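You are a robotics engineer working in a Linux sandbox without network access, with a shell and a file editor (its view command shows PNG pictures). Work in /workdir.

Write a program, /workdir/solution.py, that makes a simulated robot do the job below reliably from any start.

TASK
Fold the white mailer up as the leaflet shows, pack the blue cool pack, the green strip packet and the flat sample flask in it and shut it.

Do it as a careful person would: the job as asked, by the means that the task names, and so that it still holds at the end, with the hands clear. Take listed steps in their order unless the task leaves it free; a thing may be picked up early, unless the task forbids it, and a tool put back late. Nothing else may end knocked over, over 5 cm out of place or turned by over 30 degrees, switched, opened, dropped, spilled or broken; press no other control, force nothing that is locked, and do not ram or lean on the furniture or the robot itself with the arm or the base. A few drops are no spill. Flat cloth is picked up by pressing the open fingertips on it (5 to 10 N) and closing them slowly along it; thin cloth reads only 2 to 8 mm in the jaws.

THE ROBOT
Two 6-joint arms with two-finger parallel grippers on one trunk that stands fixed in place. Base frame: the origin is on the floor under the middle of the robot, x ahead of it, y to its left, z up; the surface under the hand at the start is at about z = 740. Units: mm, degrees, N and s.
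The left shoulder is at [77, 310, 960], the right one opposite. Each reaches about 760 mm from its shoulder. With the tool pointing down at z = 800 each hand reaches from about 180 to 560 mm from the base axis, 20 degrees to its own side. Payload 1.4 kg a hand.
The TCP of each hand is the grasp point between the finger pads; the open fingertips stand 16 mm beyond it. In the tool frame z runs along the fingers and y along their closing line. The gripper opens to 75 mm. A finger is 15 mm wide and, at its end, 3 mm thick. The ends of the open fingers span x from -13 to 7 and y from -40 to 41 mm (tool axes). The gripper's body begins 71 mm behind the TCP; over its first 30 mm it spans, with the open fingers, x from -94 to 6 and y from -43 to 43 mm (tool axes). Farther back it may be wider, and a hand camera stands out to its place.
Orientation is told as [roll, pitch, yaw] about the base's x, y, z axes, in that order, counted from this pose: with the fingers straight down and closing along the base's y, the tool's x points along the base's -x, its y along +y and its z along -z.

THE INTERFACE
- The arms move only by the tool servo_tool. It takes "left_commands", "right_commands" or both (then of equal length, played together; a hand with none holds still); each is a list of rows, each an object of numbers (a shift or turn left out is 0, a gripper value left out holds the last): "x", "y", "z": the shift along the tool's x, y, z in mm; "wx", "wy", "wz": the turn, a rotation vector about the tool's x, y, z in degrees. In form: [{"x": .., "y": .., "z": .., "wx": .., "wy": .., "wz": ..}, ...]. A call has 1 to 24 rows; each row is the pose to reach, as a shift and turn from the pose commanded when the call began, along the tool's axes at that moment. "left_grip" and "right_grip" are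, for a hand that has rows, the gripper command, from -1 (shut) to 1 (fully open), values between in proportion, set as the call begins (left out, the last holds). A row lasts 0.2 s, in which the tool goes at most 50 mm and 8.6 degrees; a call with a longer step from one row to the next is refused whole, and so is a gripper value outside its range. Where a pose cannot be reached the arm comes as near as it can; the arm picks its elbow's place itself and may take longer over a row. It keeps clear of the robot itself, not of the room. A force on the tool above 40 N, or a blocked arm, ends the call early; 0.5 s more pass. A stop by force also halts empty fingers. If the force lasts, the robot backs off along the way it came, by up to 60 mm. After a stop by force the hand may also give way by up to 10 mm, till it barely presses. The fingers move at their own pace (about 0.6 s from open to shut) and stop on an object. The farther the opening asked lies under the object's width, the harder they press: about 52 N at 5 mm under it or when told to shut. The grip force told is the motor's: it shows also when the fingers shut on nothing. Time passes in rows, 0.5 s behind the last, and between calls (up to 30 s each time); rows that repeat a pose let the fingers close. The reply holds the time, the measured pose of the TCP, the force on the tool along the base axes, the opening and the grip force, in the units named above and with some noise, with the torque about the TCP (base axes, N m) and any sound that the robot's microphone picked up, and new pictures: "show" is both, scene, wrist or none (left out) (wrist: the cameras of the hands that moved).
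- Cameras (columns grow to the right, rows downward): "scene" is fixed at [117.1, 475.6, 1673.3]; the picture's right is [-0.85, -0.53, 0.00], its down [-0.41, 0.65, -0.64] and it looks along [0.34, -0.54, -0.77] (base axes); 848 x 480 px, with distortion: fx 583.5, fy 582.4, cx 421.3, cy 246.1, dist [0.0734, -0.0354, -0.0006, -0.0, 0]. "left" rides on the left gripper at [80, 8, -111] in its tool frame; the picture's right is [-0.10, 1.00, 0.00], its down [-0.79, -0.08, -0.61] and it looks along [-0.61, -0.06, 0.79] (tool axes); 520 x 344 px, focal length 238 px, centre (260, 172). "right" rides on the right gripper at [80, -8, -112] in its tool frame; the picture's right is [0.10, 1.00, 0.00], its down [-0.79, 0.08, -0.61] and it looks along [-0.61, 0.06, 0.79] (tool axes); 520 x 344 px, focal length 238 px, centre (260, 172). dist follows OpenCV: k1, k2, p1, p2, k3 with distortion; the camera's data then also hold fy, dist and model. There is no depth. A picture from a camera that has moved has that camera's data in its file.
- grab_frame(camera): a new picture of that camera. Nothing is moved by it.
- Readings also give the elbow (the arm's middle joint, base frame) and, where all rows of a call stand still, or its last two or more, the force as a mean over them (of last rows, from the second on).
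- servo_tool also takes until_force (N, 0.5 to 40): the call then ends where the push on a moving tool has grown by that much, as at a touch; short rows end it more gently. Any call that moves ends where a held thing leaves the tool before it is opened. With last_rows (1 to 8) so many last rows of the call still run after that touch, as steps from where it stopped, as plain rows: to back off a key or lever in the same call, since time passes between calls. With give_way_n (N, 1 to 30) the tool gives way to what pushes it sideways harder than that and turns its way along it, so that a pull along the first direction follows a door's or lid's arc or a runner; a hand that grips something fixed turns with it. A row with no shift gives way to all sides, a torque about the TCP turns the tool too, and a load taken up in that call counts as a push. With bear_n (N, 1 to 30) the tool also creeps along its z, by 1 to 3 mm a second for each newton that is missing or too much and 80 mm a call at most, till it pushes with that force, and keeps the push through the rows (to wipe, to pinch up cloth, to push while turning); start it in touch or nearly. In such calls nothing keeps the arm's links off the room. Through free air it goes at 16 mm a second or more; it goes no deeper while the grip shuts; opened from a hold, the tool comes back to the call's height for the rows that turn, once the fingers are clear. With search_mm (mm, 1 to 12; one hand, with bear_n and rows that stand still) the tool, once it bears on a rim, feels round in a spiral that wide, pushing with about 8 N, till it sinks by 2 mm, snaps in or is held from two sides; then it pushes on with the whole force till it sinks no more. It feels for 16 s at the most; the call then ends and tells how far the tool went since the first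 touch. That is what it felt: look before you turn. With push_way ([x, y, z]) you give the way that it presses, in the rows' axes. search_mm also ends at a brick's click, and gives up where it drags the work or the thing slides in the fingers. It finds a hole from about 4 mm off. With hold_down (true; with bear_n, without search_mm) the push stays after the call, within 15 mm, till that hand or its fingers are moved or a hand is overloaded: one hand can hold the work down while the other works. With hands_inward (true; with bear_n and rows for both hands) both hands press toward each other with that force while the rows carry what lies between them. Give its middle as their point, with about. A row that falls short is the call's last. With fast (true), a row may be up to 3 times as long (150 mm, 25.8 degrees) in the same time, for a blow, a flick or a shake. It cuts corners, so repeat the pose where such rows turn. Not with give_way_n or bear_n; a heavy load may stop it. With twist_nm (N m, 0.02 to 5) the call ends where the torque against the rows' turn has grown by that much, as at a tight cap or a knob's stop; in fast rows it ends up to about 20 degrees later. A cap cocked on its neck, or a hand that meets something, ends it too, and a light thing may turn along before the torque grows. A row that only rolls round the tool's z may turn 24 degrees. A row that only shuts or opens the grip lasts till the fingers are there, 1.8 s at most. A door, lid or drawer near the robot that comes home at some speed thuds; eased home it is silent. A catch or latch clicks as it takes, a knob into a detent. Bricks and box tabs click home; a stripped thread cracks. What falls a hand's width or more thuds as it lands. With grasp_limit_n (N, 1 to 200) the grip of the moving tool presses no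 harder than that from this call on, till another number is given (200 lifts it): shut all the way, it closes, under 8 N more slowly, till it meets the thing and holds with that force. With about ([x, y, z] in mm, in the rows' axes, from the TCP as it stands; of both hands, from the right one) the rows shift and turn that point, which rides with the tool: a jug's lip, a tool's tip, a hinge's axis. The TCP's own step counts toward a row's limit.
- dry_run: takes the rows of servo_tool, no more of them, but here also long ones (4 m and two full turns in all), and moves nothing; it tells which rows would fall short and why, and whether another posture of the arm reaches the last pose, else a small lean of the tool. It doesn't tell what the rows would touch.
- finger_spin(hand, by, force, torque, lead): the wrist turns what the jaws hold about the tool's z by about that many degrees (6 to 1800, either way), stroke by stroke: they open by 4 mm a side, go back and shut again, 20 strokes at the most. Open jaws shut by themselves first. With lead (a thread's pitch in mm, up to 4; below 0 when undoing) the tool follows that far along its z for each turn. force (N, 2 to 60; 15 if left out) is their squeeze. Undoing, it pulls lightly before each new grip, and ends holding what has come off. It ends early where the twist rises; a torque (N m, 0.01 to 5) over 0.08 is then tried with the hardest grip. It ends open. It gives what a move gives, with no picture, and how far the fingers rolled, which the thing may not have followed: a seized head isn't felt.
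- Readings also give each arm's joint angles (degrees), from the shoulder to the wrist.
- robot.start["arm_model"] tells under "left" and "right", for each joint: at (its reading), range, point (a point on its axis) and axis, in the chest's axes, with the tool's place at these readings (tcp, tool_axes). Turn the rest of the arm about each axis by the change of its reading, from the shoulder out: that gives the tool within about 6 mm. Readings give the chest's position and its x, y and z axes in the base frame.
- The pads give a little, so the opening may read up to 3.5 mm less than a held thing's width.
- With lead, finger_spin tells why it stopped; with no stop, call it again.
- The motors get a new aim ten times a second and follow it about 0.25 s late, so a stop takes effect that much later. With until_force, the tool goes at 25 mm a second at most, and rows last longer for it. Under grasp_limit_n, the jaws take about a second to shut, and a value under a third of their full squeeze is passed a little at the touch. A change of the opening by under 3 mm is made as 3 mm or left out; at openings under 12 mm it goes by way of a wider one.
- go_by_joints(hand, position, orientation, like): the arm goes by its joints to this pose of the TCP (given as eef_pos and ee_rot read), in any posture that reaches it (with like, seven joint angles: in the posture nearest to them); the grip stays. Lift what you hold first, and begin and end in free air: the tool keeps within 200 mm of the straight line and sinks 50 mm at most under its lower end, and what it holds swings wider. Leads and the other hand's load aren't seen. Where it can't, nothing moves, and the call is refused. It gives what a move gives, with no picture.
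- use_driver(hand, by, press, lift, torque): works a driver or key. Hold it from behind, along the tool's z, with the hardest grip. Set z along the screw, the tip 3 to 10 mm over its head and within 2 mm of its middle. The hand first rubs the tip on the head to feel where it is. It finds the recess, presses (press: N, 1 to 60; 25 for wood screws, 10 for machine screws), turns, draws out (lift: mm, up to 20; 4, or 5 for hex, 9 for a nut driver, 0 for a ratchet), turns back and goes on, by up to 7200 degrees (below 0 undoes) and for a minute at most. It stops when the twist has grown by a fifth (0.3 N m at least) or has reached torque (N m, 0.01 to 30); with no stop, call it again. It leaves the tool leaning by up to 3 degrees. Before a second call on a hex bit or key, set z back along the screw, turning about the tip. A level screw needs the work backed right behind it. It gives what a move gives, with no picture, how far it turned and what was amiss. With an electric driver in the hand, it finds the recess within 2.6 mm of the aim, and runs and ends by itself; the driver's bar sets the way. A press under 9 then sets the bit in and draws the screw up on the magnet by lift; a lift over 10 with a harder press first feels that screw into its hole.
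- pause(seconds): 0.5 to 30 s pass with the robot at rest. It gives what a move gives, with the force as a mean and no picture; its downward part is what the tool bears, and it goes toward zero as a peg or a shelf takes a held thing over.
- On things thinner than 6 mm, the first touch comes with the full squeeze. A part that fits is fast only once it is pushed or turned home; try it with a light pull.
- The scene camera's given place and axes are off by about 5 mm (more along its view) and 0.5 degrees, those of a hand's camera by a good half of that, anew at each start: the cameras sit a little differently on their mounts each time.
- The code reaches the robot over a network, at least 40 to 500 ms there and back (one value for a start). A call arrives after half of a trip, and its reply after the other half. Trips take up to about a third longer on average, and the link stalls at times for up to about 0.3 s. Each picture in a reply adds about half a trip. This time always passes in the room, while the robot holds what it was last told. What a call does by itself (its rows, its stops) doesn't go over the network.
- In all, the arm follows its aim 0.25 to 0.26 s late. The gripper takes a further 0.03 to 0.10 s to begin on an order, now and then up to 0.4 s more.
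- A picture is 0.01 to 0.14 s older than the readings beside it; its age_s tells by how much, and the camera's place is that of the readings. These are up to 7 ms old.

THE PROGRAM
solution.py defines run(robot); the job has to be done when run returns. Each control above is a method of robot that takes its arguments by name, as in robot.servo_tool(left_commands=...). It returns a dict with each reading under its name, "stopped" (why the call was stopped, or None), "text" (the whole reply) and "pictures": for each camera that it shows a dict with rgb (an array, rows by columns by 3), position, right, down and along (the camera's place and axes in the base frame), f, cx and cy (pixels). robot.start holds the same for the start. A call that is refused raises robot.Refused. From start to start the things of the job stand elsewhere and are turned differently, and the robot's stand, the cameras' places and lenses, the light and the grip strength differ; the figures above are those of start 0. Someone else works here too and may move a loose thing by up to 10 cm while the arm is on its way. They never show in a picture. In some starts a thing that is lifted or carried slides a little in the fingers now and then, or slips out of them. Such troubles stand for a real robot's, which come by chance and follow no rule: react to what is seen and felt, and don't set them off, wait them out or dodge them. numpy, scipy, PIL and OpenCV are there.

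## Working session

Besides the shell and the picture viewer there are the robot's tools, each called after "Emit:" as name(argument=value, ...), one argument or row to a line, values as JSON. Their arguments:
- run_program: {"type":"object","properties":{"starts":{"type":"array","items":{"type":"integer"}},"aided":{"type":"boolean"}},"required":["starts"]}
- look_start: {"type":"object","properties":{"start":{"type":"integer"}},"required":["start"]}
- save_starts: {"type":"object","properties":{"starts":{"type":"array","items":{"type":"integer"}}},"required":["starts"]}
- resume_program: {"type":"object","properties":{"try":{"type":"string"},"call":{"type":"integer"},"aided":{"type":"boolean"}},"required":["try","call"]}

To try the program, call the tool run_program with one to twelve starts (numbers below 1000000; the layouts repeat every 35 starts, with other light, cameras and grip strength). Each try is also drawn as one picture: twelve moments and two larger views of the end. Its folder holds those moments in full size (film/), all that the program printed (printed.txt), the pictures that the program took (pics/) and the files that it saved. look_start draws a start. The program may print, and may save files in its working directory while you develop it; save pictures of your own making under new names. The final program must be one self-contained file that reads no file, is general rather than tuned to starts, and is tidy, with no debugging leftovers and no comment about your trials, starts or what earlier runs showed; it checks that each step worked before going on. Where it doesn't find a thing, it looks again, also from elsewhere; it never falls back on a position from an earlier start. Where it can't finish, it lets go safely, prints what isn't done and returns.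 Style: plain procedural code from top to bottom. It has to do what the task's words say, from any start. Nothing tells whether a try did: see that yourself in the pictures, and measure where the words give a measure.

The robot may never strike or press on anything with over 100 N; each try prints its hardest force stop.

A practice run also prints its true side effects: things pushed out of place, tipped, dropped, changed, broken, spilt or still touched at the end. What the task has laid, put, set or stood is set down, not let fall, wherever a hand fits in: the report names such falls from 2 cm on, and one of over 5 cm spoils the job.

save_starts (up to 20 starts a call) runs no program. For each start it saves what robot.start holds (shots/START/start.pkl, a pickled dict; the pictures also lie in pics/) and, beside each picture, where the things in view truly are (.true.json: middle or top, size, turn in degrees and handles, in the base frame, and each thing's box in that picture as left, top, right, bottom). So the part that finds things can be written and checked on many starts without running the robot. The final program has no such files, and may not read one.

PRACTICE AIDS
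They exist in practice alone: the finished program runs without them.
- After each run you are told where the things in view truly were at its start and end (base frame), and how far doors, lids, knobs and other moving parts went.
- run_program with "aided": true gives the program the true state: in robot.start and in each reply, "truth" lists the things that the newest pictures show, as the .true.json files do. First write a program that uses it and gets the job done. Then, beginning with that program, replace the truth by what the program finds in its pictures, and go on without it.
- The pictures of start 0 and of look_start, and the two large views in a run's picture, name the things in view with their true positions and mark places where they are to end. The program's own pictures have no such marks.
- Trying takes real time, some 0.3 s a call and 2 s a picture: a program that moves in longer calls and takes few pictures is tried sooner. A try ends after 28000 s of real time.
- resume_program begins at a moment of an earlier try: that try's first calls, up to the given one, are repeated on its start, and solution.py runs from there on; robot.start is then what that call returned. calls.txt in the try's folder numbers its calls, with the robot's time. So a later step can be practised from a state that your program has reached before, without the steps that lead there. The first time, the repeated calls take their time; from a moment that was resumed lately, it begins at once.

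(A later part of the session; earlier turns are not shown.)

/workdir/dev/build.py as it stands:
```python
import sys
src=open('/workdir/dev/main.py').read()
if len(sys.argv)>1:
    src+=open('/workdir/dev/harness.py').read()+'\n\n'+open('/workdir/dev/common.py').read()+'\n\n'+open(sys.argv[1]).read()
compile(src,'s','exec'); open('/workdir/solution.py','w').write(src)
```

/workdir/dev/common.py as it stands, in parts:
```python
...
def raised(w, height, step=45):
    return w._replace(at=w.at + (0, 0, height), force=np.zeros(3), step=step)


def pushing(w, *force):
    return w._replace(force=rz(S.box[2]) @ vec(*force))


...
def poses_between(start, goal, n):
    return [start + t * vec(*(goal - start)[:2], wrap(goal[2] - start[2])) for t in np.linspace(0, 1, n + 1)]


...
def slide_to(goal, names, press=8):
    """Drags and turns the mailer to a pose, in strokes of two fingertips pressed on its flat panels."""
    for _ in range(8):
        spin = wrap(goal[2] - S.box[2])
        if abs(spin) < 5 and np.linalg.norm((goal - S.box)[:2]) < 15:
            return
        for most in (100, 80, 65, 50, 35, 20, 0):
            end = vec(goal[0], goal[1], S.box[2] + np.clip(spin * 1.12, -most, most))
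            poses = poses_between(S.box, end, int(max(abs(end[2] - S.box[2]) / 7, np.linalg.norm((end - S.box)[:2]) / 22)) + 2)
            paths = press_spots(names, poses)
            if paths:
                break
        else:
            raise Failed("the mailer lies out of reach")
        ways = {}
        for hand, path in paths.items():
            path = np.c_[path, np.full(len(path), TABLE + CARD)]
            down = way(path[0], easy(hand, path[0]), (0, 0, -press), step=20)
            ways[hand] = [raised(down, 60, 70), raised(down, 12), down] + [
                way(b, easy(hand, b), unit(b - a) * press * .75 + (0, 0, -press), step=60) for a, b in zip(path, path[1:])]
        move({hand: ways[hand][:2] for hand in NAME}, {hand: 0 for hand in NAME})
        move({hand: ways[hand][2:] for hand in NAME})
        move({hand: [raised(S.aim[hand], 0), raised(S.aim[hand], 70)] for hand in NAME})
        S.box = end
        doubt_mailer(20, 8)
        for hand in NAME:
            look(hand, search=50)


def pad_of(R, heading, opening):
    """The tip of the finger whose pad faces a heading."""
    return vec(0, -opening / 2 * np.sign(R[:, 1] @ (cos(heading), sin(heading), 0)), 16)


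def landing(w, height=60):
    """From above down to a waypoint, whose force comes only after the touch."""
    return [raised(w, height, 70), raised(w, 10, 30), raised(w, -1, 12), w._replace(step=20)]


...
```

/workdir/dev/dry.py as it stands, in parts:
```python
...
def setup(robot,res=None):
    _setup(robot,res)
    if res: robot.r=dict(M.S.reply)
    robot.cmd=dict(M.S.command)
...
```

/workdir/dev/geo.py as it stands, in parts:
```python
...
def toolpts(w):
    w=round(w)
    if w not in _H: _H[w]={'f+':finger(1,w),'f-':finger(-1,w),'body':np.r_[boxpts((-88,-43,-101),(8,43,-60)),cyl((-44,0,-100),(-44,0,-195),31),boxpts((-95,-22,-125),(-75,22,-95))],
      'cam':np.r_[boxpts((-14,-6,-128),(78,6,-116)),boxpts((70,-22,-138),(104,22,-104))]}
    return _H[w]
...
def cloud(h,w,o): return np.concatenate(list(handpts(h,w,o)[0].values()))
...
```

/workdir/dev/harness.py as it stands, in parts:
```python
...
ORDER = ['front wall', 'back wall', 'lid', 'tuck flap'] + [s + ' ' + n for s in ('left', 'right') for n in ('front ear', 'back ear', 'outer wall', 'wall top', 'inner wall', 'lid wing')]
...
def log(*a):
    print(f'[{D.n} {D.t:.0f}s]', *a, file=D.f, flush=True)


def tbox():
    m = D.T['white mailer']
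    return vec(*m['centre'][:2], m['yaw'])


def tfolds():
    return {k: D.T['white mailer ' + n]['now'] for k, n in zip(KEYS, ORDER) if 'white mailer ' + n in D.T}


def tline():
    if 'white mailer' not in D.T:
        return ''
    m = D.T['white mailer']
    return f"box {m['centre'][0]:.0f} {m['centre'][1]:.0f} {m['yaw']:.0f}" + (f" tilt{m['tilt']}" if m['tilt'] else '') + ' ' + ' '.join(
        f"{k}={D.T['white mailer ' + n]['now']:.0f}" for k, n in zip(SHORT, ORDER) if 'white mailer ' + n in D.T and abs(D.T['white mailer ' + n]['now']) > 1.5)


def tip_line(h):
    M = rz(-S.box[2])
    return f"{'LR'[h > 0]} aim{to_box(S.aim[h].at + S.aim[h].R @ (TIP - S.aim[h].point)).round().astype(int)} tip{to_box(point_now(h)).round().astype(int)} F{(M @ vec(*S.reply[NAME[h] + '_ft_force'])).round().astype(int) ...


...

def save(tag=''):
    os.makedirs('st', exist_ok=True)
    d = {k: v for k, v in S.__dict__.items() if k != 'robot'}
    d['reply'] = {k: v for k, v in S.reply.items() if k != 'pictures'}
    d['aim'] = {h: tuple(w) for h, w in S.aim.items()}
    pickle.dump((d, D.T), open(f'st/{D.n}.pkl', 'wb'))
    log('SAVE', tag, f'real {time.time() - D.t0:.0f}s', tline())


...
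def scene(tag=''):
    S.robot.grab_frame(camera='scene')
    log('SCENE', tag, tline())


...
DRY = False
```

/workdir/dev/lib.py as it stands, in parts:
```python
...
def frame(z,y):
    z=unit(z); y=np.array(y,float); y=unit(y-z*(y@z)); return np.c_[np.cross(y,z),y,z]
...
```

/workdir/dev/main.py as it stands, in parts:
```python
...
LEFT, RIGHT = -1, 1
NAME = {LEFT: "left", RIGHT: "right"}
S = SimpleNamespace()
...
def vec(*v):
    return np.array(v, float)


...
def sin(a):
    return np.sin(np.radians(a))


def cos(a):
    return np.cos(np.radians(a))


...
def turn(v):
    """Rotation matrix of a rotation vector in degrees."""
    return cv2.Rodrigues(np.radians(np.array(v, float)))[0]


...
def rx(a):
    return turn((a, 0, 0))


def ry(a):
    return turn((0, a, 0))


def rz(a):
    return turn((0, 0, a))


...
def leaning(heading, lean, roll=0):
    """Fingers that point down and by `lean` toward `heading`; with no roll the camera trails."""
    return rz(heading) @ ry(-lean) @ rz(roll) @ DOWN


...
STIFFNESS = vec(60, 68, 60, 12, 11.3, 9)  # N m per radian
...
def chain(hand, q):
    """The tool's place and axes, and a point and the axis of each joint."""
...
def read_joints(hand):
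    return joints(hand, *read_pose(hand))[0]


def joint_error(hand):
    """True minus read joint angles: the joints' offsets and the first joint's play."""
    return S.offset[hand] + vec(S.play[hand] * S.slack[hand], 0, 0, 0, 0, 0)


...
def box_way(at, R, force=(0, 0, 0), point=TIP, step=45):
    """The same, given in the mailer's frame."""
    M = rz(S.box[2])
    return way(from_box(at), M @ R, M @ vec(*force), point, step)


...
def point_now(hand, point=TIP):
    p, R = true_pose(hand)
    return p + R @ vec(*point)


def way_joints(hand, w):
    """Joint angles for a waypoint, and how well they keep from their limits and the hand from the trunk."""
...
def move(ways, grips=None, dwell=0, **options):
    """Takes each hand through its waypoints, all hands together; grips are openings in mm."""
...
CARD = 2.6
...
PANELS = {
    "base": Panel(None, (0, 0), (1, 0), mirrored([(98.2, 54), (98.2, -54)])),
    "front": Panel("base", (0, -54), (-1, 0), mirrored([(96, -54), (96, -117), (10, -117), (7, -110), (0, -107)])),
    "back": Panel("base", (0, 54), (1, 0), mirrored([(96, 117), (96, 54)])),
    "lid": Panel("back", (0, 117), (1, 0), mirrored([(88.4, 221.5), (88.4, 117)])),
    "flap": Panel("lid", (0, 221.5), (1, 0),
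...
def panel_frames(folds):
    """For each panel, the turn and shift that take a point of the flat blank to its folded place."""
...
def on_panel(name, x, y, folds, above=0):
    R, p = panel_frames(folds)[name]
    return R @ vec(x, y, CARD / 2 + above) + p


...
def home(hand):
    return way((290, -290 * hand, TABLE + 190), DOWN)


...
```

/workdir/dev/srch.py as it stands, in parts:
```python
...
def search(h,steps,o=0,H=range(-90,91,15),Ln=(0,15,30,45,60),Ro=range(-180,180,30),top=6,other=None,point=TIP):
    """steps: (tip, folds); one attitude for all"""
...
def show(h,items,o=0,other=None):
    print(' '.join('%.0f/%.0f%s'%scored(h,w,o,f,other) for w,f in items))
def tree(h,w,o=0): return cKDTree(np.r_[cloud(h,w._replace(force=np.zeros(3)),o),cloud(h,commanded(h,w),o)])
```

```bash
cd /workdir/dev; sed -i 's/boxpts((-88,-43,-101),(8,43,-60))/boxpts((-88,-43,-101),(8,43,-68))/' geo.py
cat > x6.py <<'E'
def sync():
    if not DRY:
        S.box = tbox(); S.folds.update(tfolds())


def sweep_front(t):
    at = on_panel('front', 25, -54 - 50, {'front': t}, -4)
    return box_way(at, leaning(100, np.interp(t, (20, 110, 150), (55, 50, 35)), -90), rx(-t) @ vec(0, 0, np.interp(t, (30, 75), (0, 6))), step=15)


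def pinch_way(hand, force=0):
    return box_way((hand * 35, -56, 35), leaning(90 + 90 * hand, 35, 0), (0, 0, -force))


def pinch_front(hand):
    w = pinch_way(hand)
    move({hand: [raised(w, 80, 70), raised(w, 40), w._replace(step=25)]}, {hand: 50})
    move({}, {hand: 0})


def let_go(hand):
    move({hand: [raised(S.aim[hand], 0)]}, {hand: 50}, dwell=1)
    move({hand: [raised(S.aim[hand], 70)]})


def ear_way(name, side, e):
    folds = {**S.folds, (name, side): e}
    y = 84 if name == 'back ear' else -84
    R = leaning(90 + side * 60, 60, -side * 90) if y > 0 else leaning(90 + side * 65, 45, -side * 120)
    force = panel_frames(folds)[name, side][0][:, 2] * np.interp(e, (-25, 10), (0, 2.5))
    return box_way(on_panel((name, side), side * 131, y, folds, -7), R, force, step=25)


def fold_ears(side):
    for name, y in (('back ear', 100), ('front ear', -95)):
        R = rz(-S.box[2]) @ ear_way(name, side, 0).R
        move({side: [box_way((side * 200, y * .8, 110), R, step=70), box_way((side * 165, y, 45), R), ear_way(name, side, -50)]}, {side: 0})
        move({side: [ear_way(name, side, e) for e in (-20, 10, 40)]})
        move({side: [ear_way(name, side, e) for e in (65, 90, 115)]})
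        scene()
        w = ear_way(name, side, 80)
        move({side: [raised(w, 0), raised(w._replace(at=w.at - w.R[:, 2] * 90), 20)]})
        if not DRY: S.folds.update(tfolds())


def side_way(side, u, z, lean, cone, opening=0, force=(0, 0), y=0, step=25):
    R = ry(side * lean) @ leaning(90, cone, 0)
    return box_way((side * u, y, z), R, (side * force[0], 0, force[1]), pad_of(R, 90 + 90 * side, -opening), step)


def run(robot):
    setup(robot, ('025_start27', 58))
    sync()
    hold = box_way((-20, -20, CARD), leaning(-10, 35, 0), (0, 0, -14))
    R = leaning(95, 55, -90)
    pad = pad_of(R, 90, 60)
    move({LEFT: [box_way((-220, -40, 120), leaning(0, 30, 0), step=70), *landing(hold, 80)], RIGHT: landing(box_way((15, -128, 2), R, point=pad))}, {RIGHT: 60})
    move({RIGHT: [box_way((15, -104, 3), R, (0, 3, 0), pad, 12)]})
    for ts in ((25, 40), (55, 70), (82,)):
        move({RIGHT: [box_way(on_panel('front', 15, -103, {'front': t}, -2), R, rx(-t) @ vec(0, 0, 6.5), pad, 15) for t in ts]})
    move({RIGHT: [box_way(on_panel('front', 15, -103, {'front': t}, -2), R, point=pad) for t in (50, 20)] + [box_way((15, -135, 20), R, point=pad)], LEFT: [hold, raised(hold, 0)]})
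    hold = box_way((-35, 8, CARD), leaning(0, 30, 0), (0, 0, -15))
    move({LEFT: [raised(S.aim[LEFT], 15)] + landing(hold, 15), RIGHT: [box_way((25, -130, 10), R)]}, {RIGHT: 0})
    for ts in ((15, 30, 45, 60), (75, 90), (105, 120), (135,)):
        move({RIGHT: [sweep_front(t) for t in ts]})
    move({RIGHT: [pushing(sweep_front(140), 0, 4, -9)]})
    move({LEFT: [raised(hold, 0), box_way((-90, 0, 90), leaning(0, 30, 0))]})
    for t, f in ((152, 12), (160, 15), (170, 21)):
        move({RIGHT: [pushing(sweep_front(t), 0, 3, -f)]})
    scene()
    move({RIGHT: [raised(sweep_front(t), 0) for t in (155, 140, 120, 100, 80, 65)] + [box_way((25, -150, 90), leaning(100, 30, -90)), home(RIGHT)]})
    scene()
    save('front2')
    if not DRY and tfolds()['front'] < 70: return
    sync()
    pinch_front(LEFT)
    ways = []
    for S.box in poses_between(S.box, vec(410, 0, -90), 5):
        ways.append(pinch_way(LEFT))
    move({LEFT: ways + [pinch_way(LEFT, 8)]})
    scene()
    sync()
    save('turned')
    fold_ears(RIGHT)
    save('right ears')
    let_go(LEFT)
    sync()
    move({LEFT: [box_way((-200, 0, 130), leaning(0, 35, 0))]})
    pinch_front(RIGHT)
    move({RIGHT: [raised(S.aim[RIGHT], 0), pinch_way(RIGHT, 8)]})
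    sync()
    fold_ears(LEFT)
    scene()
    save('left ears')
E
cat >> x6.py <<'E'
    side = LEFT
    held = S.aim[RIGHT]
    move({RIGHT: [raised(held, 0), raised(held, 25, 15)], LEFT: [side_way(side, 255, 60, 55, 5, y=-25, step=70), side_way(side, 250, 5, 55, 5, y=-25)]})
    scene()
    move({LEFT: [side_way(side, 203, 5, 55, 5, y=-25, step=15)]})
    move({RIGHT: [raised(held, 0, 15), held]})
    for os_ in ((20, 40), (60, 80), (92,)):
        move({LEFT: [side_way(side, 98 + 100 * cos(o) + 4 * sin(o), 100 * sin(o), 55 - o / 12, 5 + o / 6, 0, (-2 * sin(o), 2 * cos(o)), y=-25 + o / 4) for o in os_]})
    scene()
    save('up')
    move({LEFT: [side_way(side, 78, 100, 45, 22, 0, (-4, -1))]})
    move({LEFT: [side_way(side, 57, 87, 45, 25, 0, (-2, -3))]})
    scene()
    save('over')
    move({LEFT: [side_way(side, 57, 87, 45, 25, 62, (-2, -3), step=45)]}, {LEFT: 62}, dwell=1)
    for a in ((51, 68, 27, 30, 56), (57, 45, 13, 32, 45), (72, 30, 4, 32, 29), (88, 26, 0, 32, 12)):
        move({LEFT: [side_way(side, *a, (-3, -3))]}, {LEFT: a[4]})
        scene()
    move({LEFT: [side_way(side, 90, 26, 0, 32, 8, (-3, -8))]}, {LEFT: 0})
    save('squeezed')
    move({LEFT: [side_way(side, 80, 26, 0, 32, 30)]}, {LEFT: 30})
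    move({LEFT: [raised(S.aim[LEFT], 90)]})
    scene()
    save('rolled')
E
python build.py x6.py && python dry.py
```

```text
call 59 {'right': (3, 9, array([ 17.,   9., 154., -26.,  59.,  39.]))} gap (999,)
call 64 {'right': (3, 4, array([ 14.,  30., 159., -57.,  60.,  66.]))} gap (21, 2, 'f-')
call 65 {'right': (4, 1, array([ 10.,  43., 157., -67.,  57.,  63.]))} gap (999,)
sim time 90.39999999999996 calls 132
```

Emit:
resume_program(
  try="025_start27",
  call=58,
  aided=true,
)

```text
start 27: the program ran to its end; ended at 107 s after 19 calls; force stops 0; side effects: none; picture: runs/026_start27/film.png
truly, at the start (base frame, mm): white mailer middle [361.0, 37.0, 741.0], turned -91.0 degrees; blue cool pack middle [421.0, 439.0, 748.0], turned 39.0 degrees; white mailer inside top [365.0, 37.0, 743.0], turned -91.0 degrees; green strip packet middle [592.0, 240.0, 748.0], turned -155.0 degrees; flat sample flask middle [461.0, -242.0, 750.0], turned 96.0 degrees; white mailer left inner wall middle [364.0, 236.0, 741.0], turned to 0.0 degrees (shut 90.0, open 0.0); white mailer right outer wall middle [359.0, -93.0, 741.0], turned to -0.0 degrees (shut 90.0, open 0.0); white mailer right front ear middle [275.0, -80.0, 741.0], turned to -0.0 degrees (shut 90.0, open 0.0); white mailer right wall top middle [359.0, -128.0, 741.0], turned to 0.0 degrees (shut 90.0, open 0.0); white mailer left wall top middle [363.0, 202.0, 741.0], turned to 0.0 degrees (shut 90.0, open 0.0); white mailer right inner wall middle [358.0, -162.0, 741.0], turned to 0.0 degrees (shut 90.0, open 0.0); white mailer left outer wall middle [363.0, 167.0, 741.0], turned to -0.0 degrees (shut 90.0, open 0.0); white mailer right back ear middle [443.0, -83.0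, 741.0], turned to 0.0 degrees (shut 90.0, open 0.0); white mailer front wall middle [276.0, 38.0, 741.0], turned to 0.0 degrees (shut 90.0, open 0.0); white mailer left front ear middle [278.0, 157.0, 741.0], turned to -0.0 degrees (shut 90.0, open 0.0); white mailer left back ear middle [447.0, 155.0, 741.0], turned to 0.0 degrees (shut 90.0, open 0.0)
truly, at the end (base frame, mm): white mailer middle [411.0, -3.0, 741.0], turned -44.0 degrees; blue cool pack middle [421.0, 439.0, 748.0], turned 39.0 degrees; white mailer inside top [413.0, 0.0, 743.0], turned -44.0 degrees; green strip packet middle [585.0, 261.0, 748.0], turned 176.0 degrees; flat sample flask middle [488.0, -258.0, 750.0], turned 63.0 degrees; white mailer left lid wing middle [380.0, 124.0, 856.0], turned to 0.0 degrees (shut 90.0, open 0.0); white mailer left back ear middle [372.0, 125.0, 771.0], turned to -23.4 degrees (shut 90.0, open 0.0); white mailer left outer wall middle [317.0, 87.0, 742.0], turned to 0.1 degrees (shut 90.0, open 0.0); white mailer left front ear middle [271.0, 22.0, 760.0], turned to 0.0 degrees (shut 90.0, open 0.0); white mailer lid middle [460.0, 48.0, 856.0], turned to -6.1 degrees (shut 90.0, open 0.0); white mailer left wall top middle [292.0, 111.0, 742.0], turned to -0.0 degrees (shut 90.0, open 0.0); white mailer back wall middle [450.0, 38.0, 773.0], turned to 84.5 degrees (shut 90.0, open 0.0); white mailer front wall middle [356.0, -60.0, 760.0], turned to 36.9 degrees (shut 90.0, open 0.0); white mailer left inner wall middle [267.0, 134.0, 742.0], turned to 0.0 degrees (shut 90.0, open 0.0); white mailer tuck flap middle [471.0, 60.0, 934.0], turned to -0.7 degrees (shut 90.0, open 0.0); white mailer right lid wing middle [539.0, -28.0, 856.0], turned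 to 0.0 degrees (shut 90.0, open 0.0)
truly, parts that move: white mailer left inner wall turns from 90 (shut) to 0 (open) degrees: 0 at the start, 0 to 0 on the way, 0 at the end; white mailer right outer wall turns from 90 (shut) to 0 (open) degrees: -0 at the start, -0 to 0.4 on the way, 0 at the end; white mailer right front ear turns from 90 (shut) to 0 (open) degrees: -0 at the start, -0 to 0.2 on the way, 0.2 at the end; white mailer right wall top turns from 90 (shut) to 0 (open) degrees: 0 at the start, 0 to 0 on the way, -0 at the end; white mailer left wall top turns from 90 (shut) to 0 (open) degrees: 0 at the start, 0 to 0 on the way, -0 at the end; white mailer right inner wall turns from 90 (shut) to 0 (open) degrees: 0 at the start, 0 to 0 on the way, 0 at the end; white mailer left outer wall turns from 90 (shut) to 0 (open) degrees: -0 at the start, -0 to 0.3 on the way, 0.1 at the end; white mailer right back ear turns from 90 (shut) to 0 (open) degrees: 0 at the start, -45.2 to 0 on the way, -23.4 at the end
```

```bash
cd /workdir; cat runs/026_start27/log.txt; ls runs/026_start27/pics
```

```text
[59 84s] L aim[-20 -20   3] tip[-23 -23   2] F[-3  0 20] w0 R aim[  14 -111   27] tip[  15 -110   28] F[-1  0  2] w60 | box 401 -13 -47 F=13 B=87 Lid=-6 lbe=-23 rbe=-23
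[60 85s] R aim[ 14 -87  28] tip[ 17 -81  34] F[ 1 -4 -1] w60 | box 401 -13 -47 F=17 B=86 Lid=-6 lbe=-23 rbe=-23
[61 87s] R aim[ 14 -76  56] tip[ 17 -65  64] F[ 1 -2 -4] w60 | box 401 -13 -47 F=50 B=86 Lid=-6 lbe=-23 rbe=-23
[62 88s] R aim[ 14 -55  71] tip[ 17 -46  78] F[-1 -5 -3] w60 | box 402 -13 -46 F=74 B=86 Lid=-6 lbe=-23 rbe=-23
[63 89s] R aim[ 14 -46  74] tip[ 20 -37  81] F[ 0 -4 -3] w60 | box 405 -10 -44 F=78 B=85 Lid=-6 lbe=-23 rbe=-23
[64 90s] L aim[-20 -20   3] tip[-17 -18   7] F[-1  1  2] w0 R aim[  14 -118   45] tip[  15 -119   42] F[0 0 1] w60 | box 406 -11 -44 F=37 B=85 Lid=-6 lbe=-23 rbe=-23
[65 92s] L aim[-35   8   3] tip[-36   6   2] F[-1 -1 21] w0 R aim[  25 -130   10] tip[  28 -130    9] F[0 0 1] w0 | box 406 -11 -44 F=37 B=85 Lid=-6 lbe=-23 rbe=-23
[66 94s] R aim[ 25 -82  43] tip[ 28 -72  51] F[ 0 -3 -2] w0 | box 406 -11 -44 F=62 B=85 Lid=-6 lbe=-23 rbe=-23
[67 96s] R aim[ 25 -58  51] tip[ 36 -30  76] F[ 0  0 -1] w0 | box 406 -11 -44 F=37 B=85 Lid=-6 lbe=-23 rbe=-23
[68 97s] R aim[ 25 -32  47] tip[ 32 -17  54] F[ 1 -2  1] w0 | box 406 -11 -44 F=37 B=85 Lid=-6 lbe=-23 rbe=-23
[69 98s] R aim[ 25 -21  39] tip[ 30 -15  38] F[ 0 -1 -1] w0 | box 406 -11 -44 F=37 B=85 Lid=-6 lbe=-23 rbe=-23
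[70 99s] R aim[ 25 -18  37] tip[ 28 -37   9] F[-2 -1  1] w0 | box 406 -11 -44 F=37 B=85 Lid=-6 lbe=-23 rbe=-23
[71 100s] L aim[-90   0  90] tip[-89   2  89] F[ 2 -1 -1] w0 | box 406 -11 -44 F=37 B=85 Lid=-6 lbe=-23 rbe=-23
[72 101s] R aim[ 25 -12  28] tip[ 28 -38   0] F[ 1 -4  8] w0 | box 407 -9 -44 F=37 B=85 Lid=-6 lbe=-23 rbe=-23
[73 102s] R aim[25 -8 22] tip[ 28 -35   0] F[ 0 -7 17] w0 | box 409 -6 -44 F=37 B=85 Lid=-6 lbe=-23 rbe=-23
[74 103s] R aim[25 -5 14] tip[ 27 -37  -5] F[  1 -12  30] w0 | box 410 -5 -44 F=37 B=85 Lid=-6 lbe=-23 rbe=-23
[75 103s] SCENE  box 410 -5 -44 F=37 B=85 Lid=-6 lbe=-23 rbe=-23
[76 107s] R aim[ 127 -270  190] tip[ 125 -271  189] F[-2  0  0] w0 | box 411 -3 -44 F=37 B=84 Lid=-6 lbe=-23 rbe=-23
[77 107s] SCENE  box 411 -3 -44 F=37 B=84 Lid=-6 lbe=-23 rbe=-23
[77 107s] SAVE front2 real 140s box 411 -3 -44 F=37 B=84 Lid=-6 lbe=-23 rbe=-23
073_scene.json
073_scene.png
094_scene.json
094_scene.png
096_scene.json
096_scene.png
```

```bash
cd /workdir/dev; cat >> common.py <<'E'


def felt_force(hand):
    """The force that a hand exerts, judged by how far the soft arm stays behind its aim."""
    w = S.aim[hand]
    points, axes = chain(hand, read_joints(hand) + joint_error(hand))[2:]
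    levers = np.cross(axes, (w.at - points) / 1000)
    softness = 1000 * levers.T @ (levers / STIFFNESS[:, None])
    return w.force + np.linalg.solve(softness + np.eye(3) * .5, w.at - point_now(hand, w.point))


def hinge_of(name, folds):
    """A panel's hinge axis in the base frame."""
    return rz(S.box[2]) @ panel_frames(folds)[name][0] @ vec(*PANELS[name].axis, 0)


def sweep(hand, name, way_at, angles, most):
    """Pushes a panel round its hinge in steps, each with the force that the last one took."""
    for before, angle in zip(angles, angles[1:]):
        force = turn(hinge_of(name, S.folds) * (angle - before)) @ felt_force(hand)
        move({hand: [way_at(angle)._replace(force=force * min(1, most / np.linalg.norm(force)))]})
E
python - <<'E'
s=open('harness.py').read()
s=s.replace("F{(M @ vec(*S.reply[NAME[h] + '_ft_force'])).round().astype(int)}","f{(M @ felt_force(h)).round().astype(int)}")
s+='''

_move = move


def move(*a, **k):
    r = _move(*a, **k)
    keep()
    return r
'''
s=s.replace("def save(tag=''):\n","def keep():\n").replace("    log('SAVE', tag,","\n\ndef save(tag=''):\n    keep()\n    log('SAVE', tag,")
s=s.replace("    log('SCENE', tag, tline())","    keep()")
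open('harness.py','w').write(s)
s=open('x6.py').read()
s=s.replace("-54 - 50, {'front': t}, -4)","-54 - np.interp(t, (110, 150), (44, 50)), {'front': t}, -4)").replace(", rx(-t) @ vec(0, 0, np.interp(t, (30, 75), (0, 6))), step=15)",", step=20)")
a=s.index("    for ts in ((25, 40), (55, 70)"); b=s.index("    move({RIGHT: [box_way(on_panel('front', 15, -103, {'front': t}, -2), R, point=pad) for t in (50, 20)]")
s=s[:a]+"    sweep(RIGHT, 'front', lambda t: box_way(on_panel('front', 15, -100, {'front': t}, -2), R, point=pad, step=20), (10, 25, 42, 60, 78), 9)\n"+s[b:]
a=s.index("    for ts in ((15, 30, 45, 60)"); b=s.index("    move({LEFT: [raised(hold, 0), box_way((-90, 0, 90)")
s=s[:a]+"    move({RIGHT: [sweep_front(20), sweep_front(40)]})\n    sweep(RIGHT, 'front', sweep_front, (40, 60, 80, 100, 118, 135), 12)\n"+s[b:]
s=s.replace("""    for t, f in ((152, 12), (160, 15), (170, 21)):
        move({RIGHT: [pushing(sweep_front(t), 0, 3, -f)]})
""","""    sweep(RIGHT, 'front', sweep_front, (135, 150, 160, 165, 165), 24)
""")
s=s.replace("""    force = panel_frames(folds)[name, side][0][:, 2] * np.interp(e, (-25, 10), (0, 2.5))
""","").replace("folds, -7), R, force, step=25)","folds, -7), R, step=25)")
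s=s.replace("""        move({side: [ear_way(name, side, e) for e in (-20, 10, 40)]})
        move({side: [ear_way(name, side, e) for e in (65, 90, 115)]})
""","""        sweep(side, (name, side), lambda e: ear_way(name, side, e), (-50, -15, 20, 55, 85, 115), 6)
""")
a=s.index("    for os_ in ((20, 40)"); b=s.index("    scene()\n    save('up')")
s=s[:a]+"    sweep(side, ('outer', side), lambda o: side_way(side, 98 + 100 * cos(o) + 4 * sin(o), 100 * sin(o), 55 - o / 12, 5 + o / 6, y=-25 + o / 4), (3, 20, 40, 60, 78, 93), 5)\n"+s[b:]
s=s.replace("""    move({LEFT: [side_way(side, 78, 100, 45, 22, 0, (-4, -1))]})
    move({LEFT: [side_way(side, 57, 87, 45, 25, 0, (-2, -3))]})
""","""    sweep(side, ('outer', side), lambda a: side_way(side, 93 - 42 * sin(a), 66 + 42 * cos(a), 45, 22), (5, 25, 45, 65), 7)
""").replace("side_way(side, 57, 87, 45, 25, 62, (-2, -3), step=45)]","side_way(side, 55, 84, 45, 25, 62, step=45)._replace(force=felt_force(side))]")
s=s.replace("move({LEFT: [side_way(side, *a, (-3, -3))]}","move({LEFT: [side_way(side, *a, (-2, -2))]}")
open('x6.py','w').write(s)
E
python build.py x6.py && python dry.py
```

```text
call 59 {'right': (3, 9, array([ 17.,   9., 154., -26.,  59.,  39.]))} gap (999,)
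call 65 {'right': (3, 3, array([ 14.,  30., 159., -57.,  60.,  66.]))} gap (37, 2, 'f-')
call 66 {'right': (4, 1, array([ 10.,  43., 157., -67.,  57.,  63.]))} gap (999,)
sim time 97.19999999999997 calls 150
```

Emit:
resume_program(
  try="025_start27",
  call=58,
  aided=true,
)

```text
start 27: the program ran to its end; ended at 106 s after 22 calls; force stops 0; side effects: none; picture: runs/027_start27/film.png
truly, at the start (base frame, mm): white mailer middle [361.0, 37.0, 741.0], turned -91.0 degrees; blue cool pack middle [421.0, 439.0, 748.0], turned 39.0 degrees; white mailer inside top [365.0, 37.0, 743.0], turned -91.0 degrees; green strip packet middle [592.0, 240.0, 748.0], turned -155.0 degrees; flat sample flask middle [461.0, -242.0, 750.0], turned 96.0 degrees; white mailer left inner wall middle [364.0, 236.0, 741.0], turned to 0.0 degrees (shut 90.0, open 0.0); white mailer right outer wall middle [359.0, -93.0, 741.0], turned to -0.0 degrees (shut 90.0, open 0.0); white mailer right front ear middle [275.0, -80.0, 741.0], turned to -0.0 degrees (shut 90.0, open 0.0); white mailer right wall top middle [359.0, -128.0, 741.0], turned to 0.0 degrees (shut 90.0, open 0.0); white mailer left wall top middle [363.0, 202.0, 741.0], turned to 0.0 degrees (shut 90.0, open 0.0); white mailer right inner wall middle [358.0, -162.0, 741.0], turned to 0.0 degrees (shut 90.0, open 0.0); white mailer left outer wall middle [363.0, 167.0, 741.0], turned to -0.0 degrees (shut 90.0, open 0.0); white mailer right back ear middle [443.0, -83.0, 741.0], turned to 0.0 degrees (shut 90.0, open 0.0); white mailer front wall middle [276.0, 38.0, 741.0], turned to 0.0 degrees (shut 90.0, open 0.0); white mailer left front ear middle [278.0, 157.0, 741.0], turned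 to -0.0 degrees (shut 90.0, open 0.0); white mailer left back ear middle [447.0, 155.0, 741.0], turned to 0.0 degrees (shut 90.0, open 0.0)
truly, at the end (base frame, mm): white mailer middle [443.0, 44.0, 741.0], turned -23.0 degrees; blue cool pack middle [421.0, 439.0, 748.0], turned 39.0 degrees; white mailer inside top [445.0, 47.0, 743.0], turned -23.0 degrees; green strip packet middle [585.0, 261.0, 748.0], turned 176.0 degrees; flat sample flask middle [488.0, -258.0, 750.0], turned 63.0 degrees; white mailer left front ear middle [305.0, 24.0, 765.0], turned to 0.0 degrees (shut 90.0, open 0.0); white mailer left lid wing middle [372.0, 157.0, 855.0], turned to 0.0 degrees (shut 90.0, open 0.0); white mailer left outer wall middle [324.0, 95.0, 742.0], turned to 0.0 degrees (shut 90.0, open 0.0); white mailer left back ear middle [362.0, 152.0, 770.0], turned to -23.4 degrees (shut 90.0, open 0.0); white mailer left wall top middle [292.0, 109.0, 742.0], turned to -0.0 degrees (shut 90.0, open 0.0); white mailer front wall middle [414.0, -23.0, 766.0], turned to 52.5 degrees (shut 90.0, open 0.0); white mailer lid middle [473.0, 114.0, 855.0], turned to -6.0 degrees (shut 90.0, open 0.0); white mailer left inner wall middle [260.0, 122.0, 742.0], turned to 0.0 degrees (shut 90.0, open 0.0); white mailer back wall middle [466.0, 97.0, 773.0], turned to 81.7 degrees (shut 90.0, open 0.0); white mailer tuck flap middle [481.0, 132.0, 932.0], turned to -0.7 degrees (shut 90.0, open 0.0); white mailer right lid wing middle [574.0, 70.0, 855.0], turned to 0.0 degrees (shut 90.0, open 0.0)
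truly, parts that move: white mailer left inner wall turns from 90 (shut) to 0 (open) degrees: 0 at the start, 0 to 0 on the way, 0 at the end; white mailer right outer wall turns from 90 (shut) to 0 (open) degrees: -0 at the start, -0 to -0 on the way, 0 at the end; white mailer right front ear turns from 90 (shut) to 0 (open) degrees: -0 at the start, -0 to 0.2 on the way, 0.2 at the end; white mailer right wall top turns from 90 (shut) to 0 (open) degrees: 0 at the start, 0 to 0 on the way, 0 at the end; white mailer left wall top turns from 90 (shut) to 0 (open) degrees: 0 at the start, 0 to 0 on the way, -0 at the end; white mailer right inner wall turns from 90 (shut) to 0 (open) degrees: 0 at the start, 0 to 0 on the way, 0 at the end; white mailer left outer wall turns from 90 (shut) to 0 (open) degrees: -0 at the start, -0 to 0.1 on the way, 0 at the end; white mailer right back ear turns from 90 (shut) to 0 (open) degrees: 0 at the start, -23.4 to 0 on the way, -23.4 at the end
```

```bash
cd /workdir; cat runs/027_start27/log.txt; ls runs/027_start27/pics
```

```text
[59 84s] L aim[-20 -20   3] tip[-23 -23   2] f[  1   0 -15] w0 R aim[  14 -111   27] tip[  15 -110   28] f[ 0  0 -1] w60 | box 401 -13 -47 F=13 B=87 Lid=-6 lbe=-23 rbe=-23
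[60 85s] R aim[ 14 -87  28] tip[ 17 -81  34] f[ 0  3 -1] w60 | box 401 -13 -47 F=17 B=87 Lid=-6 lbe=-23 rbe=-23
[61 86s] R aim[ 14 -79  44] tip[ 16 -78  40] f[0 1 0] w60 | box 401 -13 -47 F=24 B=87 Lid=-6 lbe=-23 rbe=-23
[62 87s] R aim[ 14 -72  55] tip[ 14 -76  47] f[0 0 3] w60 | box 401 -13 -47 F=30 B=87 Lid=-6 lbe=-23 rbe=-23
[63 88s] R aim[ 14 -62  65] tip[ 13 -70  54] f[-1  1  4] w60 | box 401 -13 -47 F=39 B=87 Lid=-6 lbe=-23 rbe=-23
[64 89s] R aim[ 14 -48  70] tip[ 12 -59  56] f[-1  3  4] w60 | box 402 -13 -46 F=47 B=86 Lid=-6 lbe=-23 rbe=-23
[65 90s] L aim[-20 -20   3] tip[-19 -20   7] f[ 1  0 -2] w0 R aim[  14 -118   45] tip[  14 -120   43] f[0 1 0] w60 | box 402 -13 -46 F=20 B=86 Lid=-6 lbe=-23 rbe=-23
[66 92s] L aim[-35   8   3] tip[-39   5   2] f[  1   0 -16] w0 R aim[  25 -130   10] tip[  28 -129   10] f[0 0 0] w0 | box 402 -13 -46 F=20 B=86 Lid=-6 lbe=-23 rbe=-23
[67 93s] R aim[ 25 -90  27] tip[ 25 -97  17] f[0 0 2] w0 | box 403 -13 -46 F=27 B=86 Lid=-6 lbe=-23 rbe=-23
[68 94s] R aim[ 25 -79  37] tip[ 25 -86  31] f[-1  2  2] w0 | box 403 -13 -46 F=43 B=85 Lid=-6 lbe=-23 rbe=-23
[69 95s] R aim[ 25 -66  44] tip[ 24 -73  34] f[-1  3  2] w0 | box 405 -12 -45 F=53 B=85 Lid=-6 lbe=-23 rbe=-23
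[70 96s] R aim[ 25 -50  45] tip[ 27 -58  35] f[-1  4  3] w0 | box 411 -8 -41 F=58 B=84 Lid=-6 lbe=-23 rbe=-23
[71 97s] R aim[ 25 -36  43] tip[ 26 -36  41] f[-1  4  2] w0 | box 417 -4 -38 F=78 B=83 Lid=-6 lbe=-23 rbe=-23
[72 98s] R aim[ 25 -23  38] tip[ 24 -11  49] f[-1  3  0] w0 | box 418 -4 -37 F=108 B=83 Lid=-6 lbe=-23 rbe=-23
[73 99s] L aim[-90   0  90] tip[-94   5  89] f[ 1 -1 -1] w0 | box 441 40 -24 tilt5 F=55 B=82 Lid=-6 lbe=-23 rbe=-23
[74 100s] R aim[ 25 -13  30] tip[24 -4 37] f[ 0  1 -1] w0 | box 443 44 -23 F=53 B=82 Lid=-6 lbe=-23 rbe=-23
[75 101s] R aim[25 -8 22] tip[24 -7 22] f[0 0 0] w0 | box 443 44 -23 F=52 B=82 Lid=-6 lbe=-23 rbe=-23
[76 102s] R aim[25 -7 18] tip[24 -8 17] f[0 0 0] w0 | box 443 44 -23 F=52 B=82 Lid=-6 lbe=-23 rbe=-23
[77 102s] R aim[25 -7 18] tip[25 -5 18] f[0 0 0] w0 | box 443 44 -23 F=52 B=82 Lid=-6 lbe=-23 rbe=-23
[79 106s] R aim[ 127 -270  190] tip[ 127 -272  191] f[0 0 0] w0 | box 443 44 -23 F=52 B=82 Lid=-6 lbe=-23 rbe=-23
[80 106s] SAVE front2 real 69s box 443 44 -23 F=52 B=82 Lid=-6 lbe=-23 rbe=-23
074_scene.json
074_scene.png
097_scene.json
097_scene.png
099_scene.json
099_scene.png
```

```bash
cd /workdir/dev
cat > g7.py <<'E'
from srch import *
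exec(open('common.py').read())
def roll_front(t): return box_way(on_panel('front',25,-84,{'front':t}),leaning(90,90-t,-90),(0,0,-5))
def push_front(t,f):
    R=leaning(90,np.interp(t,(110,140),(5,25)),-90)
    return box_way(on_panel('front',25,-54-np.interp(t,(110,150),(44,50)),{'front':t},-2),R,rx(-t)@vec(0,0,f),pad_of(R,90,45))
for t in (35,60,90,105,110,115,120): print(t,way_joints(RIGHT,roll_front(t)))
T=cKDTree(np.concatenate([tree(RIGHT,roll_front(t),3).data for t in (35,90,110)]+[cloud(RIGHT,roll_front(110),3)]+[tree(RIGHT,push_front(t,f),45).data for t,f in ((110,7),(135,9),(155,24))]))
for y in (60,85,110):
    print(y); search(LEFT,[((20,y,CARD),{'front':110})],H=range(-75,31,15),Ln=(30,40,50),other=T,top=4)
print('back holder')
F={'front':87}
for tip,ln in (((-30,-5,CARD),25),((-30,-5,CARD),35),((-30,5,CARD),35)):
    w=box_way(tip,leaning(90,ln,90)); show(RIGHT,[(w,{'front':f}) for f in (87,80,70,60,50)]); show(RIGHT,[(w,{'back':f}) for f in (100,110,120,125,130,135)])
E
python g7.py
```

```text
35 (array([ 19.4,  40.5, 148.8, -60.7,  66.9,  72.6]), np.float64(16.953644806706745))
60 (array([ 25.1,  28.2, 128.9,  -5. ,  78.8,  69.9]), np.float64(28.61661332688351))
90 (array([30.6, 45.2, 86.6, 48.2, 90. , 72.6]), np.float64(39.7809135234075))
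105 (array([32.5, 63.4, 54.1, 77. , 94. , 75. ]), np.float64(11.047286310255075))
110 (array([33.1, 73.5, 35.8, 90.1, 95.1, 75.9]), np.float64(-2.0938802105991527))
115 (array([ 33.6,  85.5,  13.8, 105. ,  96. ,  76.9]), np.float64(-17.009633412688757))
120 (array([ 34. ,  86.9,  13.8, 108.6,  96.9,  77.8]), np.float64(-20.599072314934745))
60
  15 (-45, 50, 90) 41/15table
  15 (-60, 40, 90) 20/15table
  15 (-60, 50, 90) 20/15table
  13 (-15, 50, 60) 50/13table
85
  15 (-45, 50, 90) 40/15table
  15 (-60, 40, 90) 13/15table
  15 (-30, 50, 90) 47/15table
  15 (-60, 50, 90) 12/15table
110
  15 (-45, 50, 90) 33/15table
  15 (-30, 50, 90) 46/15table
  15 (-30, 40, 90) 52/15table
  15 (-45, 40, 90) 30/15table
back holder
30/0Lfrontear 30/3front 30/3front 30/6front 30/15table
30/15flap 30/0flap 30/0Lwing 30/0Lwing 30/0Lwing 30/0Lwing
30/0Lfrontear 30/0Lfrontear 30/2front 30/0Lfrontear 30/2Lfrontear
30/15table 30/11flap 30/1flap 30/0flap 30/0Lwing 30/0Lwing
30/0Lfrontear 30/2Lfrontear 30/0Lfrontear 30/0Lfrontear 30/9front
30/15table 30/3flap 30/0flap 30/0flap 30/0Lwing 30/0Lwing
```

```bash
cd /workdir/dev; python - <<'E'
s=open('x6.py').read()
a=s.index("def sweep_front"); b=s.index("def pinch_way")
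s=s[:a]+'''def roll_front(t, lift=0, press=5):
    return box_way(on_panel('front', 25, -84, {'front': t}) + (0, 0, lift), leaning(90, 90 - t, -90), (0, 0, -press), step=30)


def push_front(t, force=0):
    R = leaning(90, np.interp(t, (100, 140), (0, 25)), -90)
    at = on_panel('front', 25, -54 - np.interp(t, (110, 150), (42, 50)), {'front': t}, -2)
    return box_way(at, R, rx(-t) @ vec(0, -.3 * (t < 130), 1) * force, pad_of(R, 90, 45), 25)


def sweep_back(t):
    T = (3, 45, 70, 90, 105, 120, 160)
    r = np.interp(t, T, (190, 190, 180, 130, 90, 58, 55))
    x = np.interp(t, T, (-60, -60, -55, -45, -35, -30, -30))
    R = leaning(np.interp(t, T, (0, 0, -10, -30, -40, -45, -45)), np.interp(t, T, (55, 50, 45, 42, 40, 40, 40)), 90)
    at = on_panel('back', x, 54 + r, {'back': t}, -np.interp(t, (30, 90), (22, 5)))
    return box_way(at, R, rx(t) @ vec(0, 0, np.interp(t, (3, 15, 120, 135), (0, 290, 300, 550)) / r), step=30)


'''+s[b:]
a=s.index("    setup(robot,"); b=s.index("    sync()\n    pinch_front(LEFT)")
s=s[:a]+'''    setup(robot, ('023_start27', 38))
    sync()
    hold = box_way((20, 62, CARD), leaning(-40, 48, 90), (0, 0, -12))
    R = leaning(90, 55, -90)
    pad = pad_of(R, 90, 30)
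    move({LEFT: landing(hold), RIGHT: landing(box_way((25, -128, 1), R, (0, 0, -2), pad))}, {LEFT: 0, RIGHT: 30})
    move({RIGHT: [box_way((25, -112, 1), R, (0, 1, -2), pad, 12), box_way((25, -88, 2), R, (0, 2, -1), pad, 12)]})
    move({RIGHT: [roll_front(35)]}, {RIGHT: 0}, dwell=1)
    move({RIGHT: [roll_front(t) for t in (48, 61, 74, 88, 102)]})
    scene()
    move({RIGHT: [push_front(108, 6)]}, {RIGHT: 45})
    sweep(RIGHT, 'front', push_front, (108, 122, 137, 150, 160, 165, 165), 24)
    scene()
    move({RIGHT: [push_front(t) for t in (150, 130, 110, 90)] + [roll_front(87, press=0)], LEFT: [raised(hold, 0), raised(hold, 60)]})
    save('front2')
    if not DRY and tfolds()['front'] < 70: return
    under = box_way((-60, 244, 22), leaning(0, 55, 90))
    beside = box_way((-135, 244, 30), leaning(0, 55, 90))
    move({LEFT: [raised(beside, 70, 70), beside]}, {RIGHT: 0})
    move({RIGHT: [roll_front(63, 25, 0)]})
    scene()
    move({LEFT: [under]})
    move({RIGHT: [roll_front(83, 0, 0)]})
    hold = box_way((-30, -5, CARD), leaning(90, 30, 90), (0, 0, -14))
    move({RIGHT: [raised(S.aim[RIGHT], 0), raised(S.aim[RIGHT], 60)]}, {RIGHT: 40})
    move({RIGHT: [raised(hold, 90), box_way((-30, 5, 40), leaning(90, 15, 90)), *landing(hold)[1:]]}, {RIGHT: 0})
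    save('under')
    for ts in ((20, 30, 45, 58, 70, 80, 90), (100, 110, 120), (130, 140, 150)):
        move({LEFT: [sweep_back(t) for t in ts]})
    scene()
    move({LEFT: [pushing(sweep_back(152), 0, -2.5, -12)]})
    move({RIGHT: [raised(hold, 0), raised(hold, 8), box_way((-30, -45, 70), leaning(90, 40, 90)), box_way((0, -170, 90), leaning(90, 35, 70))]})
    sweep(LEFT, 'back', sweep_back, (152, 160, 165, 165), 24)
    scene()
    move({LEFT: [raised(sweep_back(t), 0) for t in (155, 140, 120, 100, 80)] + [box_way((-220, 100, 150), leaning(0, 30, 90))]})
    move({LEFT: [box_way((-220, -40, 120), leaning(0, 30, 0), step=70)], RIGHT: [home(RIGHT)]})
    scene()
    save('back2')
    if not DRY and min(tfolds()['front'], tfolds()['back']) < 70: return
'''+s[b:]
open('x7.py','w').write(s)
E
python build.py x7.py && python dry.py
```

```text
call 39 {'right': (4, 9, array([ 14.,  43., 158., -69.,  65.,  70.]))} gap (999,)
call 65 {} gap (12, 1, 'body')
sim time 115.8 calls 142
```

```bash
cd /workdir/dev; sed -i 's/box_way((-30, -5, CARD), leaning(90, 30, 90), (0, 0, -14))/box_way((-20, -8, CARD), leaning(90, 34, 90), (0, 0, -14))/' x7.py; python build.py x7.py && python dry.py
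```

```text
call 39 {'right': (4, 9, array([ 14.,  43., 158., -69.,  65.,  70.]))} gap (999,)
call 65 {} gap (21, 1, 'body')
sim time 116.0 calls 142
```

Emit:
resume_program(
  try="023_start27",
  call=38,
  aided=true,
)

```text
start 27: the program ran to its end; ended at 64 s after 14 calls; force stops 1, the hardest at 40 N; side effects: none; picture: runs/028_start27/film.png
truly, at the start (base frame, mm): white mailer middle [361.0, 37.0, 741.0], turned -91.0 degrees; blue cool pack middle [421.0, 439.0, 748.0], turned 39.0 degrees; white mailer inside top [365.0, 37.0, 743.0], turned -91.0 degrees; green strip packet middle [592.0, 240.0, 748.0], turned -155.0 degrees; flat sample flask middle [461.0, -242.0, 750.0], turned 96.0 degrees; white mailer left inner wall middle [364.0, 236.0, 741.0], turned to 0.0 degrees (shut 90.0, open 0.0); white mailer right outer wall middle [359.0, -93.0, 741.0], turned to -0.0 degrees (shut 90.0, open 0.0); white mailer right front ear middle [275.0, -80.0, 741.0], turned to -0.0 degrees (shut 90.0, open 0.0); white mailer right wall top middle [359.0, -128.0, 741.0], turned to 0.0 degrees (shut 90.0, open 0.0); white mailer left wall top middle [363.0, 202.0, 741.0], turned to 0.0 degrees (shut 90.0, open 0.0); white mailer right inner wall middle [358.0, -162.0, 741.0], turned to 0.0 degrees (shut 90.0, open 0.0); white mailer left outer wall middle [363.0, 167.0, 741.0], turned to -0.0 degrees (shut 90.0, open 0.0); white mailer right back ear middle [443.0, -83.0, 741.0], turned to 0.0 degrees (shut 90.0, open 0.0); white mailer front wall middle [276.0, 38.0, 741.0], turned to 0.0 degrees (shut 90.0, open 0.0); white mailer left front ear middle [278.0, 157.0, 741.0], turned to -0.0 degrees (shut 90.0, open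 0.0); white mailer left back ear middle [447.0, 155.0, 741.0], turned to 0.0 degrees (shut 90.0, open 0.0)
truly, at the end (base frame, mm): white mailer middle [408.0, -1.0, 742.0], turned -44.0 degrees; blue cool pack middle [421.0, 439.0, 748.0], turned 39.0 degrees; white mailer inside top [411.0, 2.0, 743.0], turned -44.0 degrees; green strip packet middle [586.0, 262.0, 748.0], turned 174.0 degrees; white mailer front wall middle [349.0, -62.0, 745.0], turned to 7.2 degrees (shut 90.0, open 0.0); white mailer right front ear middle [435.0, -144.0, 745.0], turned to 0.2 degrees (shut 90.0, open 0.0); white mailer right outer wall middle [501.0, -92.0, 742.0], turned to 0.1 degrees (shut 90.0, open 0.0); white mailer back wall middle [468.0, 60.0, 742.0], turned to -0.1 degrees (shut 90.0, open 0.0); white mailer right back ear middle [552.0, -24.0, 742.0], turned to 0.0 degrees (shut 90.0, open 0.0); white mailer right wall top middle [526.0, -117.0, 742.0], turned to -0.0 degrees (shut 90.0, open 0.0); white mailer left front ear middle [265.0, 22.0, 745.0], turned to 0.0 degrees (shut 90.0, open 0.0); white mailer lid middle [527.0, 120.0, 742.0], turned to 0.1 degrees (shut 90.0, open 0.0); white mailer right lid wing middle [606.0, 43.0, 742.0], turned to 0.0 degrees (shut 90.0, open 0.0); white mailer right inner wall middle [551.0, -141.0, 742.0], turned to 0.0 degrees (shut 90.0, open 0.0); white mailer left outer wall middle [316.0, 90.0, 742.0], turned to 0.3 degrees (shut 90.0, open 0.0); white mailer left back ear middle [382.0, 142.0, 742.0], turned to 0.0 degrees (shut 90.0, open 0.0)
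truly, parts that move: white mailer left inner wall turns from 90 (shut) to 0 (open) degrees: 0 at the start, 0 to 0 on the way, 0 at the end; white mailer right outer wall turns from 90 (shut) to 0 (open) degrees: -0 at the start, -0 to 0.2 on the way, 0.1 at the end; white mailer right front ear turns from 90 (shut) to 0 (open) degrees: -0 at the start, -0 to 0.2 on the way, 0.2 at the end; white mailer right wall top turns from 90 (shut) to 0 (open) degrees: 0 at the start, 0 to 0 on the way, -0 at the end; white mailer left wall top turns from 90 (shut) to 0 (open) degrees: 0 at the start, 0 to 0 on the way, -0 at the end; white mailer right inner wall turns from 90 (shut) to 0 (open) degrees: 0 at the start, 0 to 0 on the way, 0 at the end; white mailer left outer wall turns from 90 (shut) to 0 (open) degrees: -0 at the start, -0 to 0.4 on the way, 0.3 at the end; white mailer right back ear turns from 90 (shut) to 0 (open) degrees: 0 at the start, 0 to 0 on the way, 0 at the end
```

```bash
cd /workdir; cat runs/028_start27/log.txt; ls runs/028_start27/pics
```

```text
[39 52s] L aim[20 62  3] tip[16 62 -4] f[  0   0 -11] w0 R aim[  25 -119   13] tip[  25 -120   13] f[ 0  0 -2] w30 | box 407 -4 -44 F=8
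[40 53s] R aim[ 25 -79  14] tip[  27 -109   14] f[ -3  18 -11] w30 | box 407 -4 -44 F=8 STOP stopped in row 4 (right hand): the force on the tool passed its limit at 40 N (t
[41 54s] R aim[ 25 -79  19] tip[ 21 -93   3] f[ 0  2 -4] w0 | box 408 -1 -44 
[42 56s] R aim[ 25 -48  31] tip[ 25 -55  14] f[ 0  0 -1] w0 | box 408 -1 -44 F=7
[44 58s] R aim[ 25 -21  44] tip[30 25 61] f[ 0  1 -1] w45 | box 408 -1 -44 F=7
[45 58s] R aim[ 25 -10  45] tip[25 -9 40] f[0 0 1] w45 | box 408 -1 -44 F=7
[46 59s] R aim[25  0 44] tip[25  2 45] f[0 0 1] w45 | box 408 -1 -44 F=7
[47 60s] R aim[25  9 38] tip[26 12 43] f[0 1 0] w45 | box 408 -1 -44 F=7
[48 61s] R aim[25 13 30] tip[25  9 28] f[ 0  1 -1] w45 | box 408 -1 -44 F=7
[49 62s] R aim[25 14 26] tip[26 14 26] f[ 0  1 -1] w45 | box 408 -1 -44 F=7
[50 63s] R aim[25 14 26] tip[25 16 26] f[ 0  1 -1] w45 | box 408 -1 -44 F=7
[52 64s] L aim[20 62 63] tip[ 38  69 121] f[  3  -2 -11] w0 R aim[ 25 -56  31] tip[ 24 -61  26] f[0 0 1] w45 | box 408 -1 -44 F=7
[52 64s] SAVE front2 real 139s box 408 -1 -44 F=7
053_scene.json
053_scene.png
062_scene.json
062_scene.png
```

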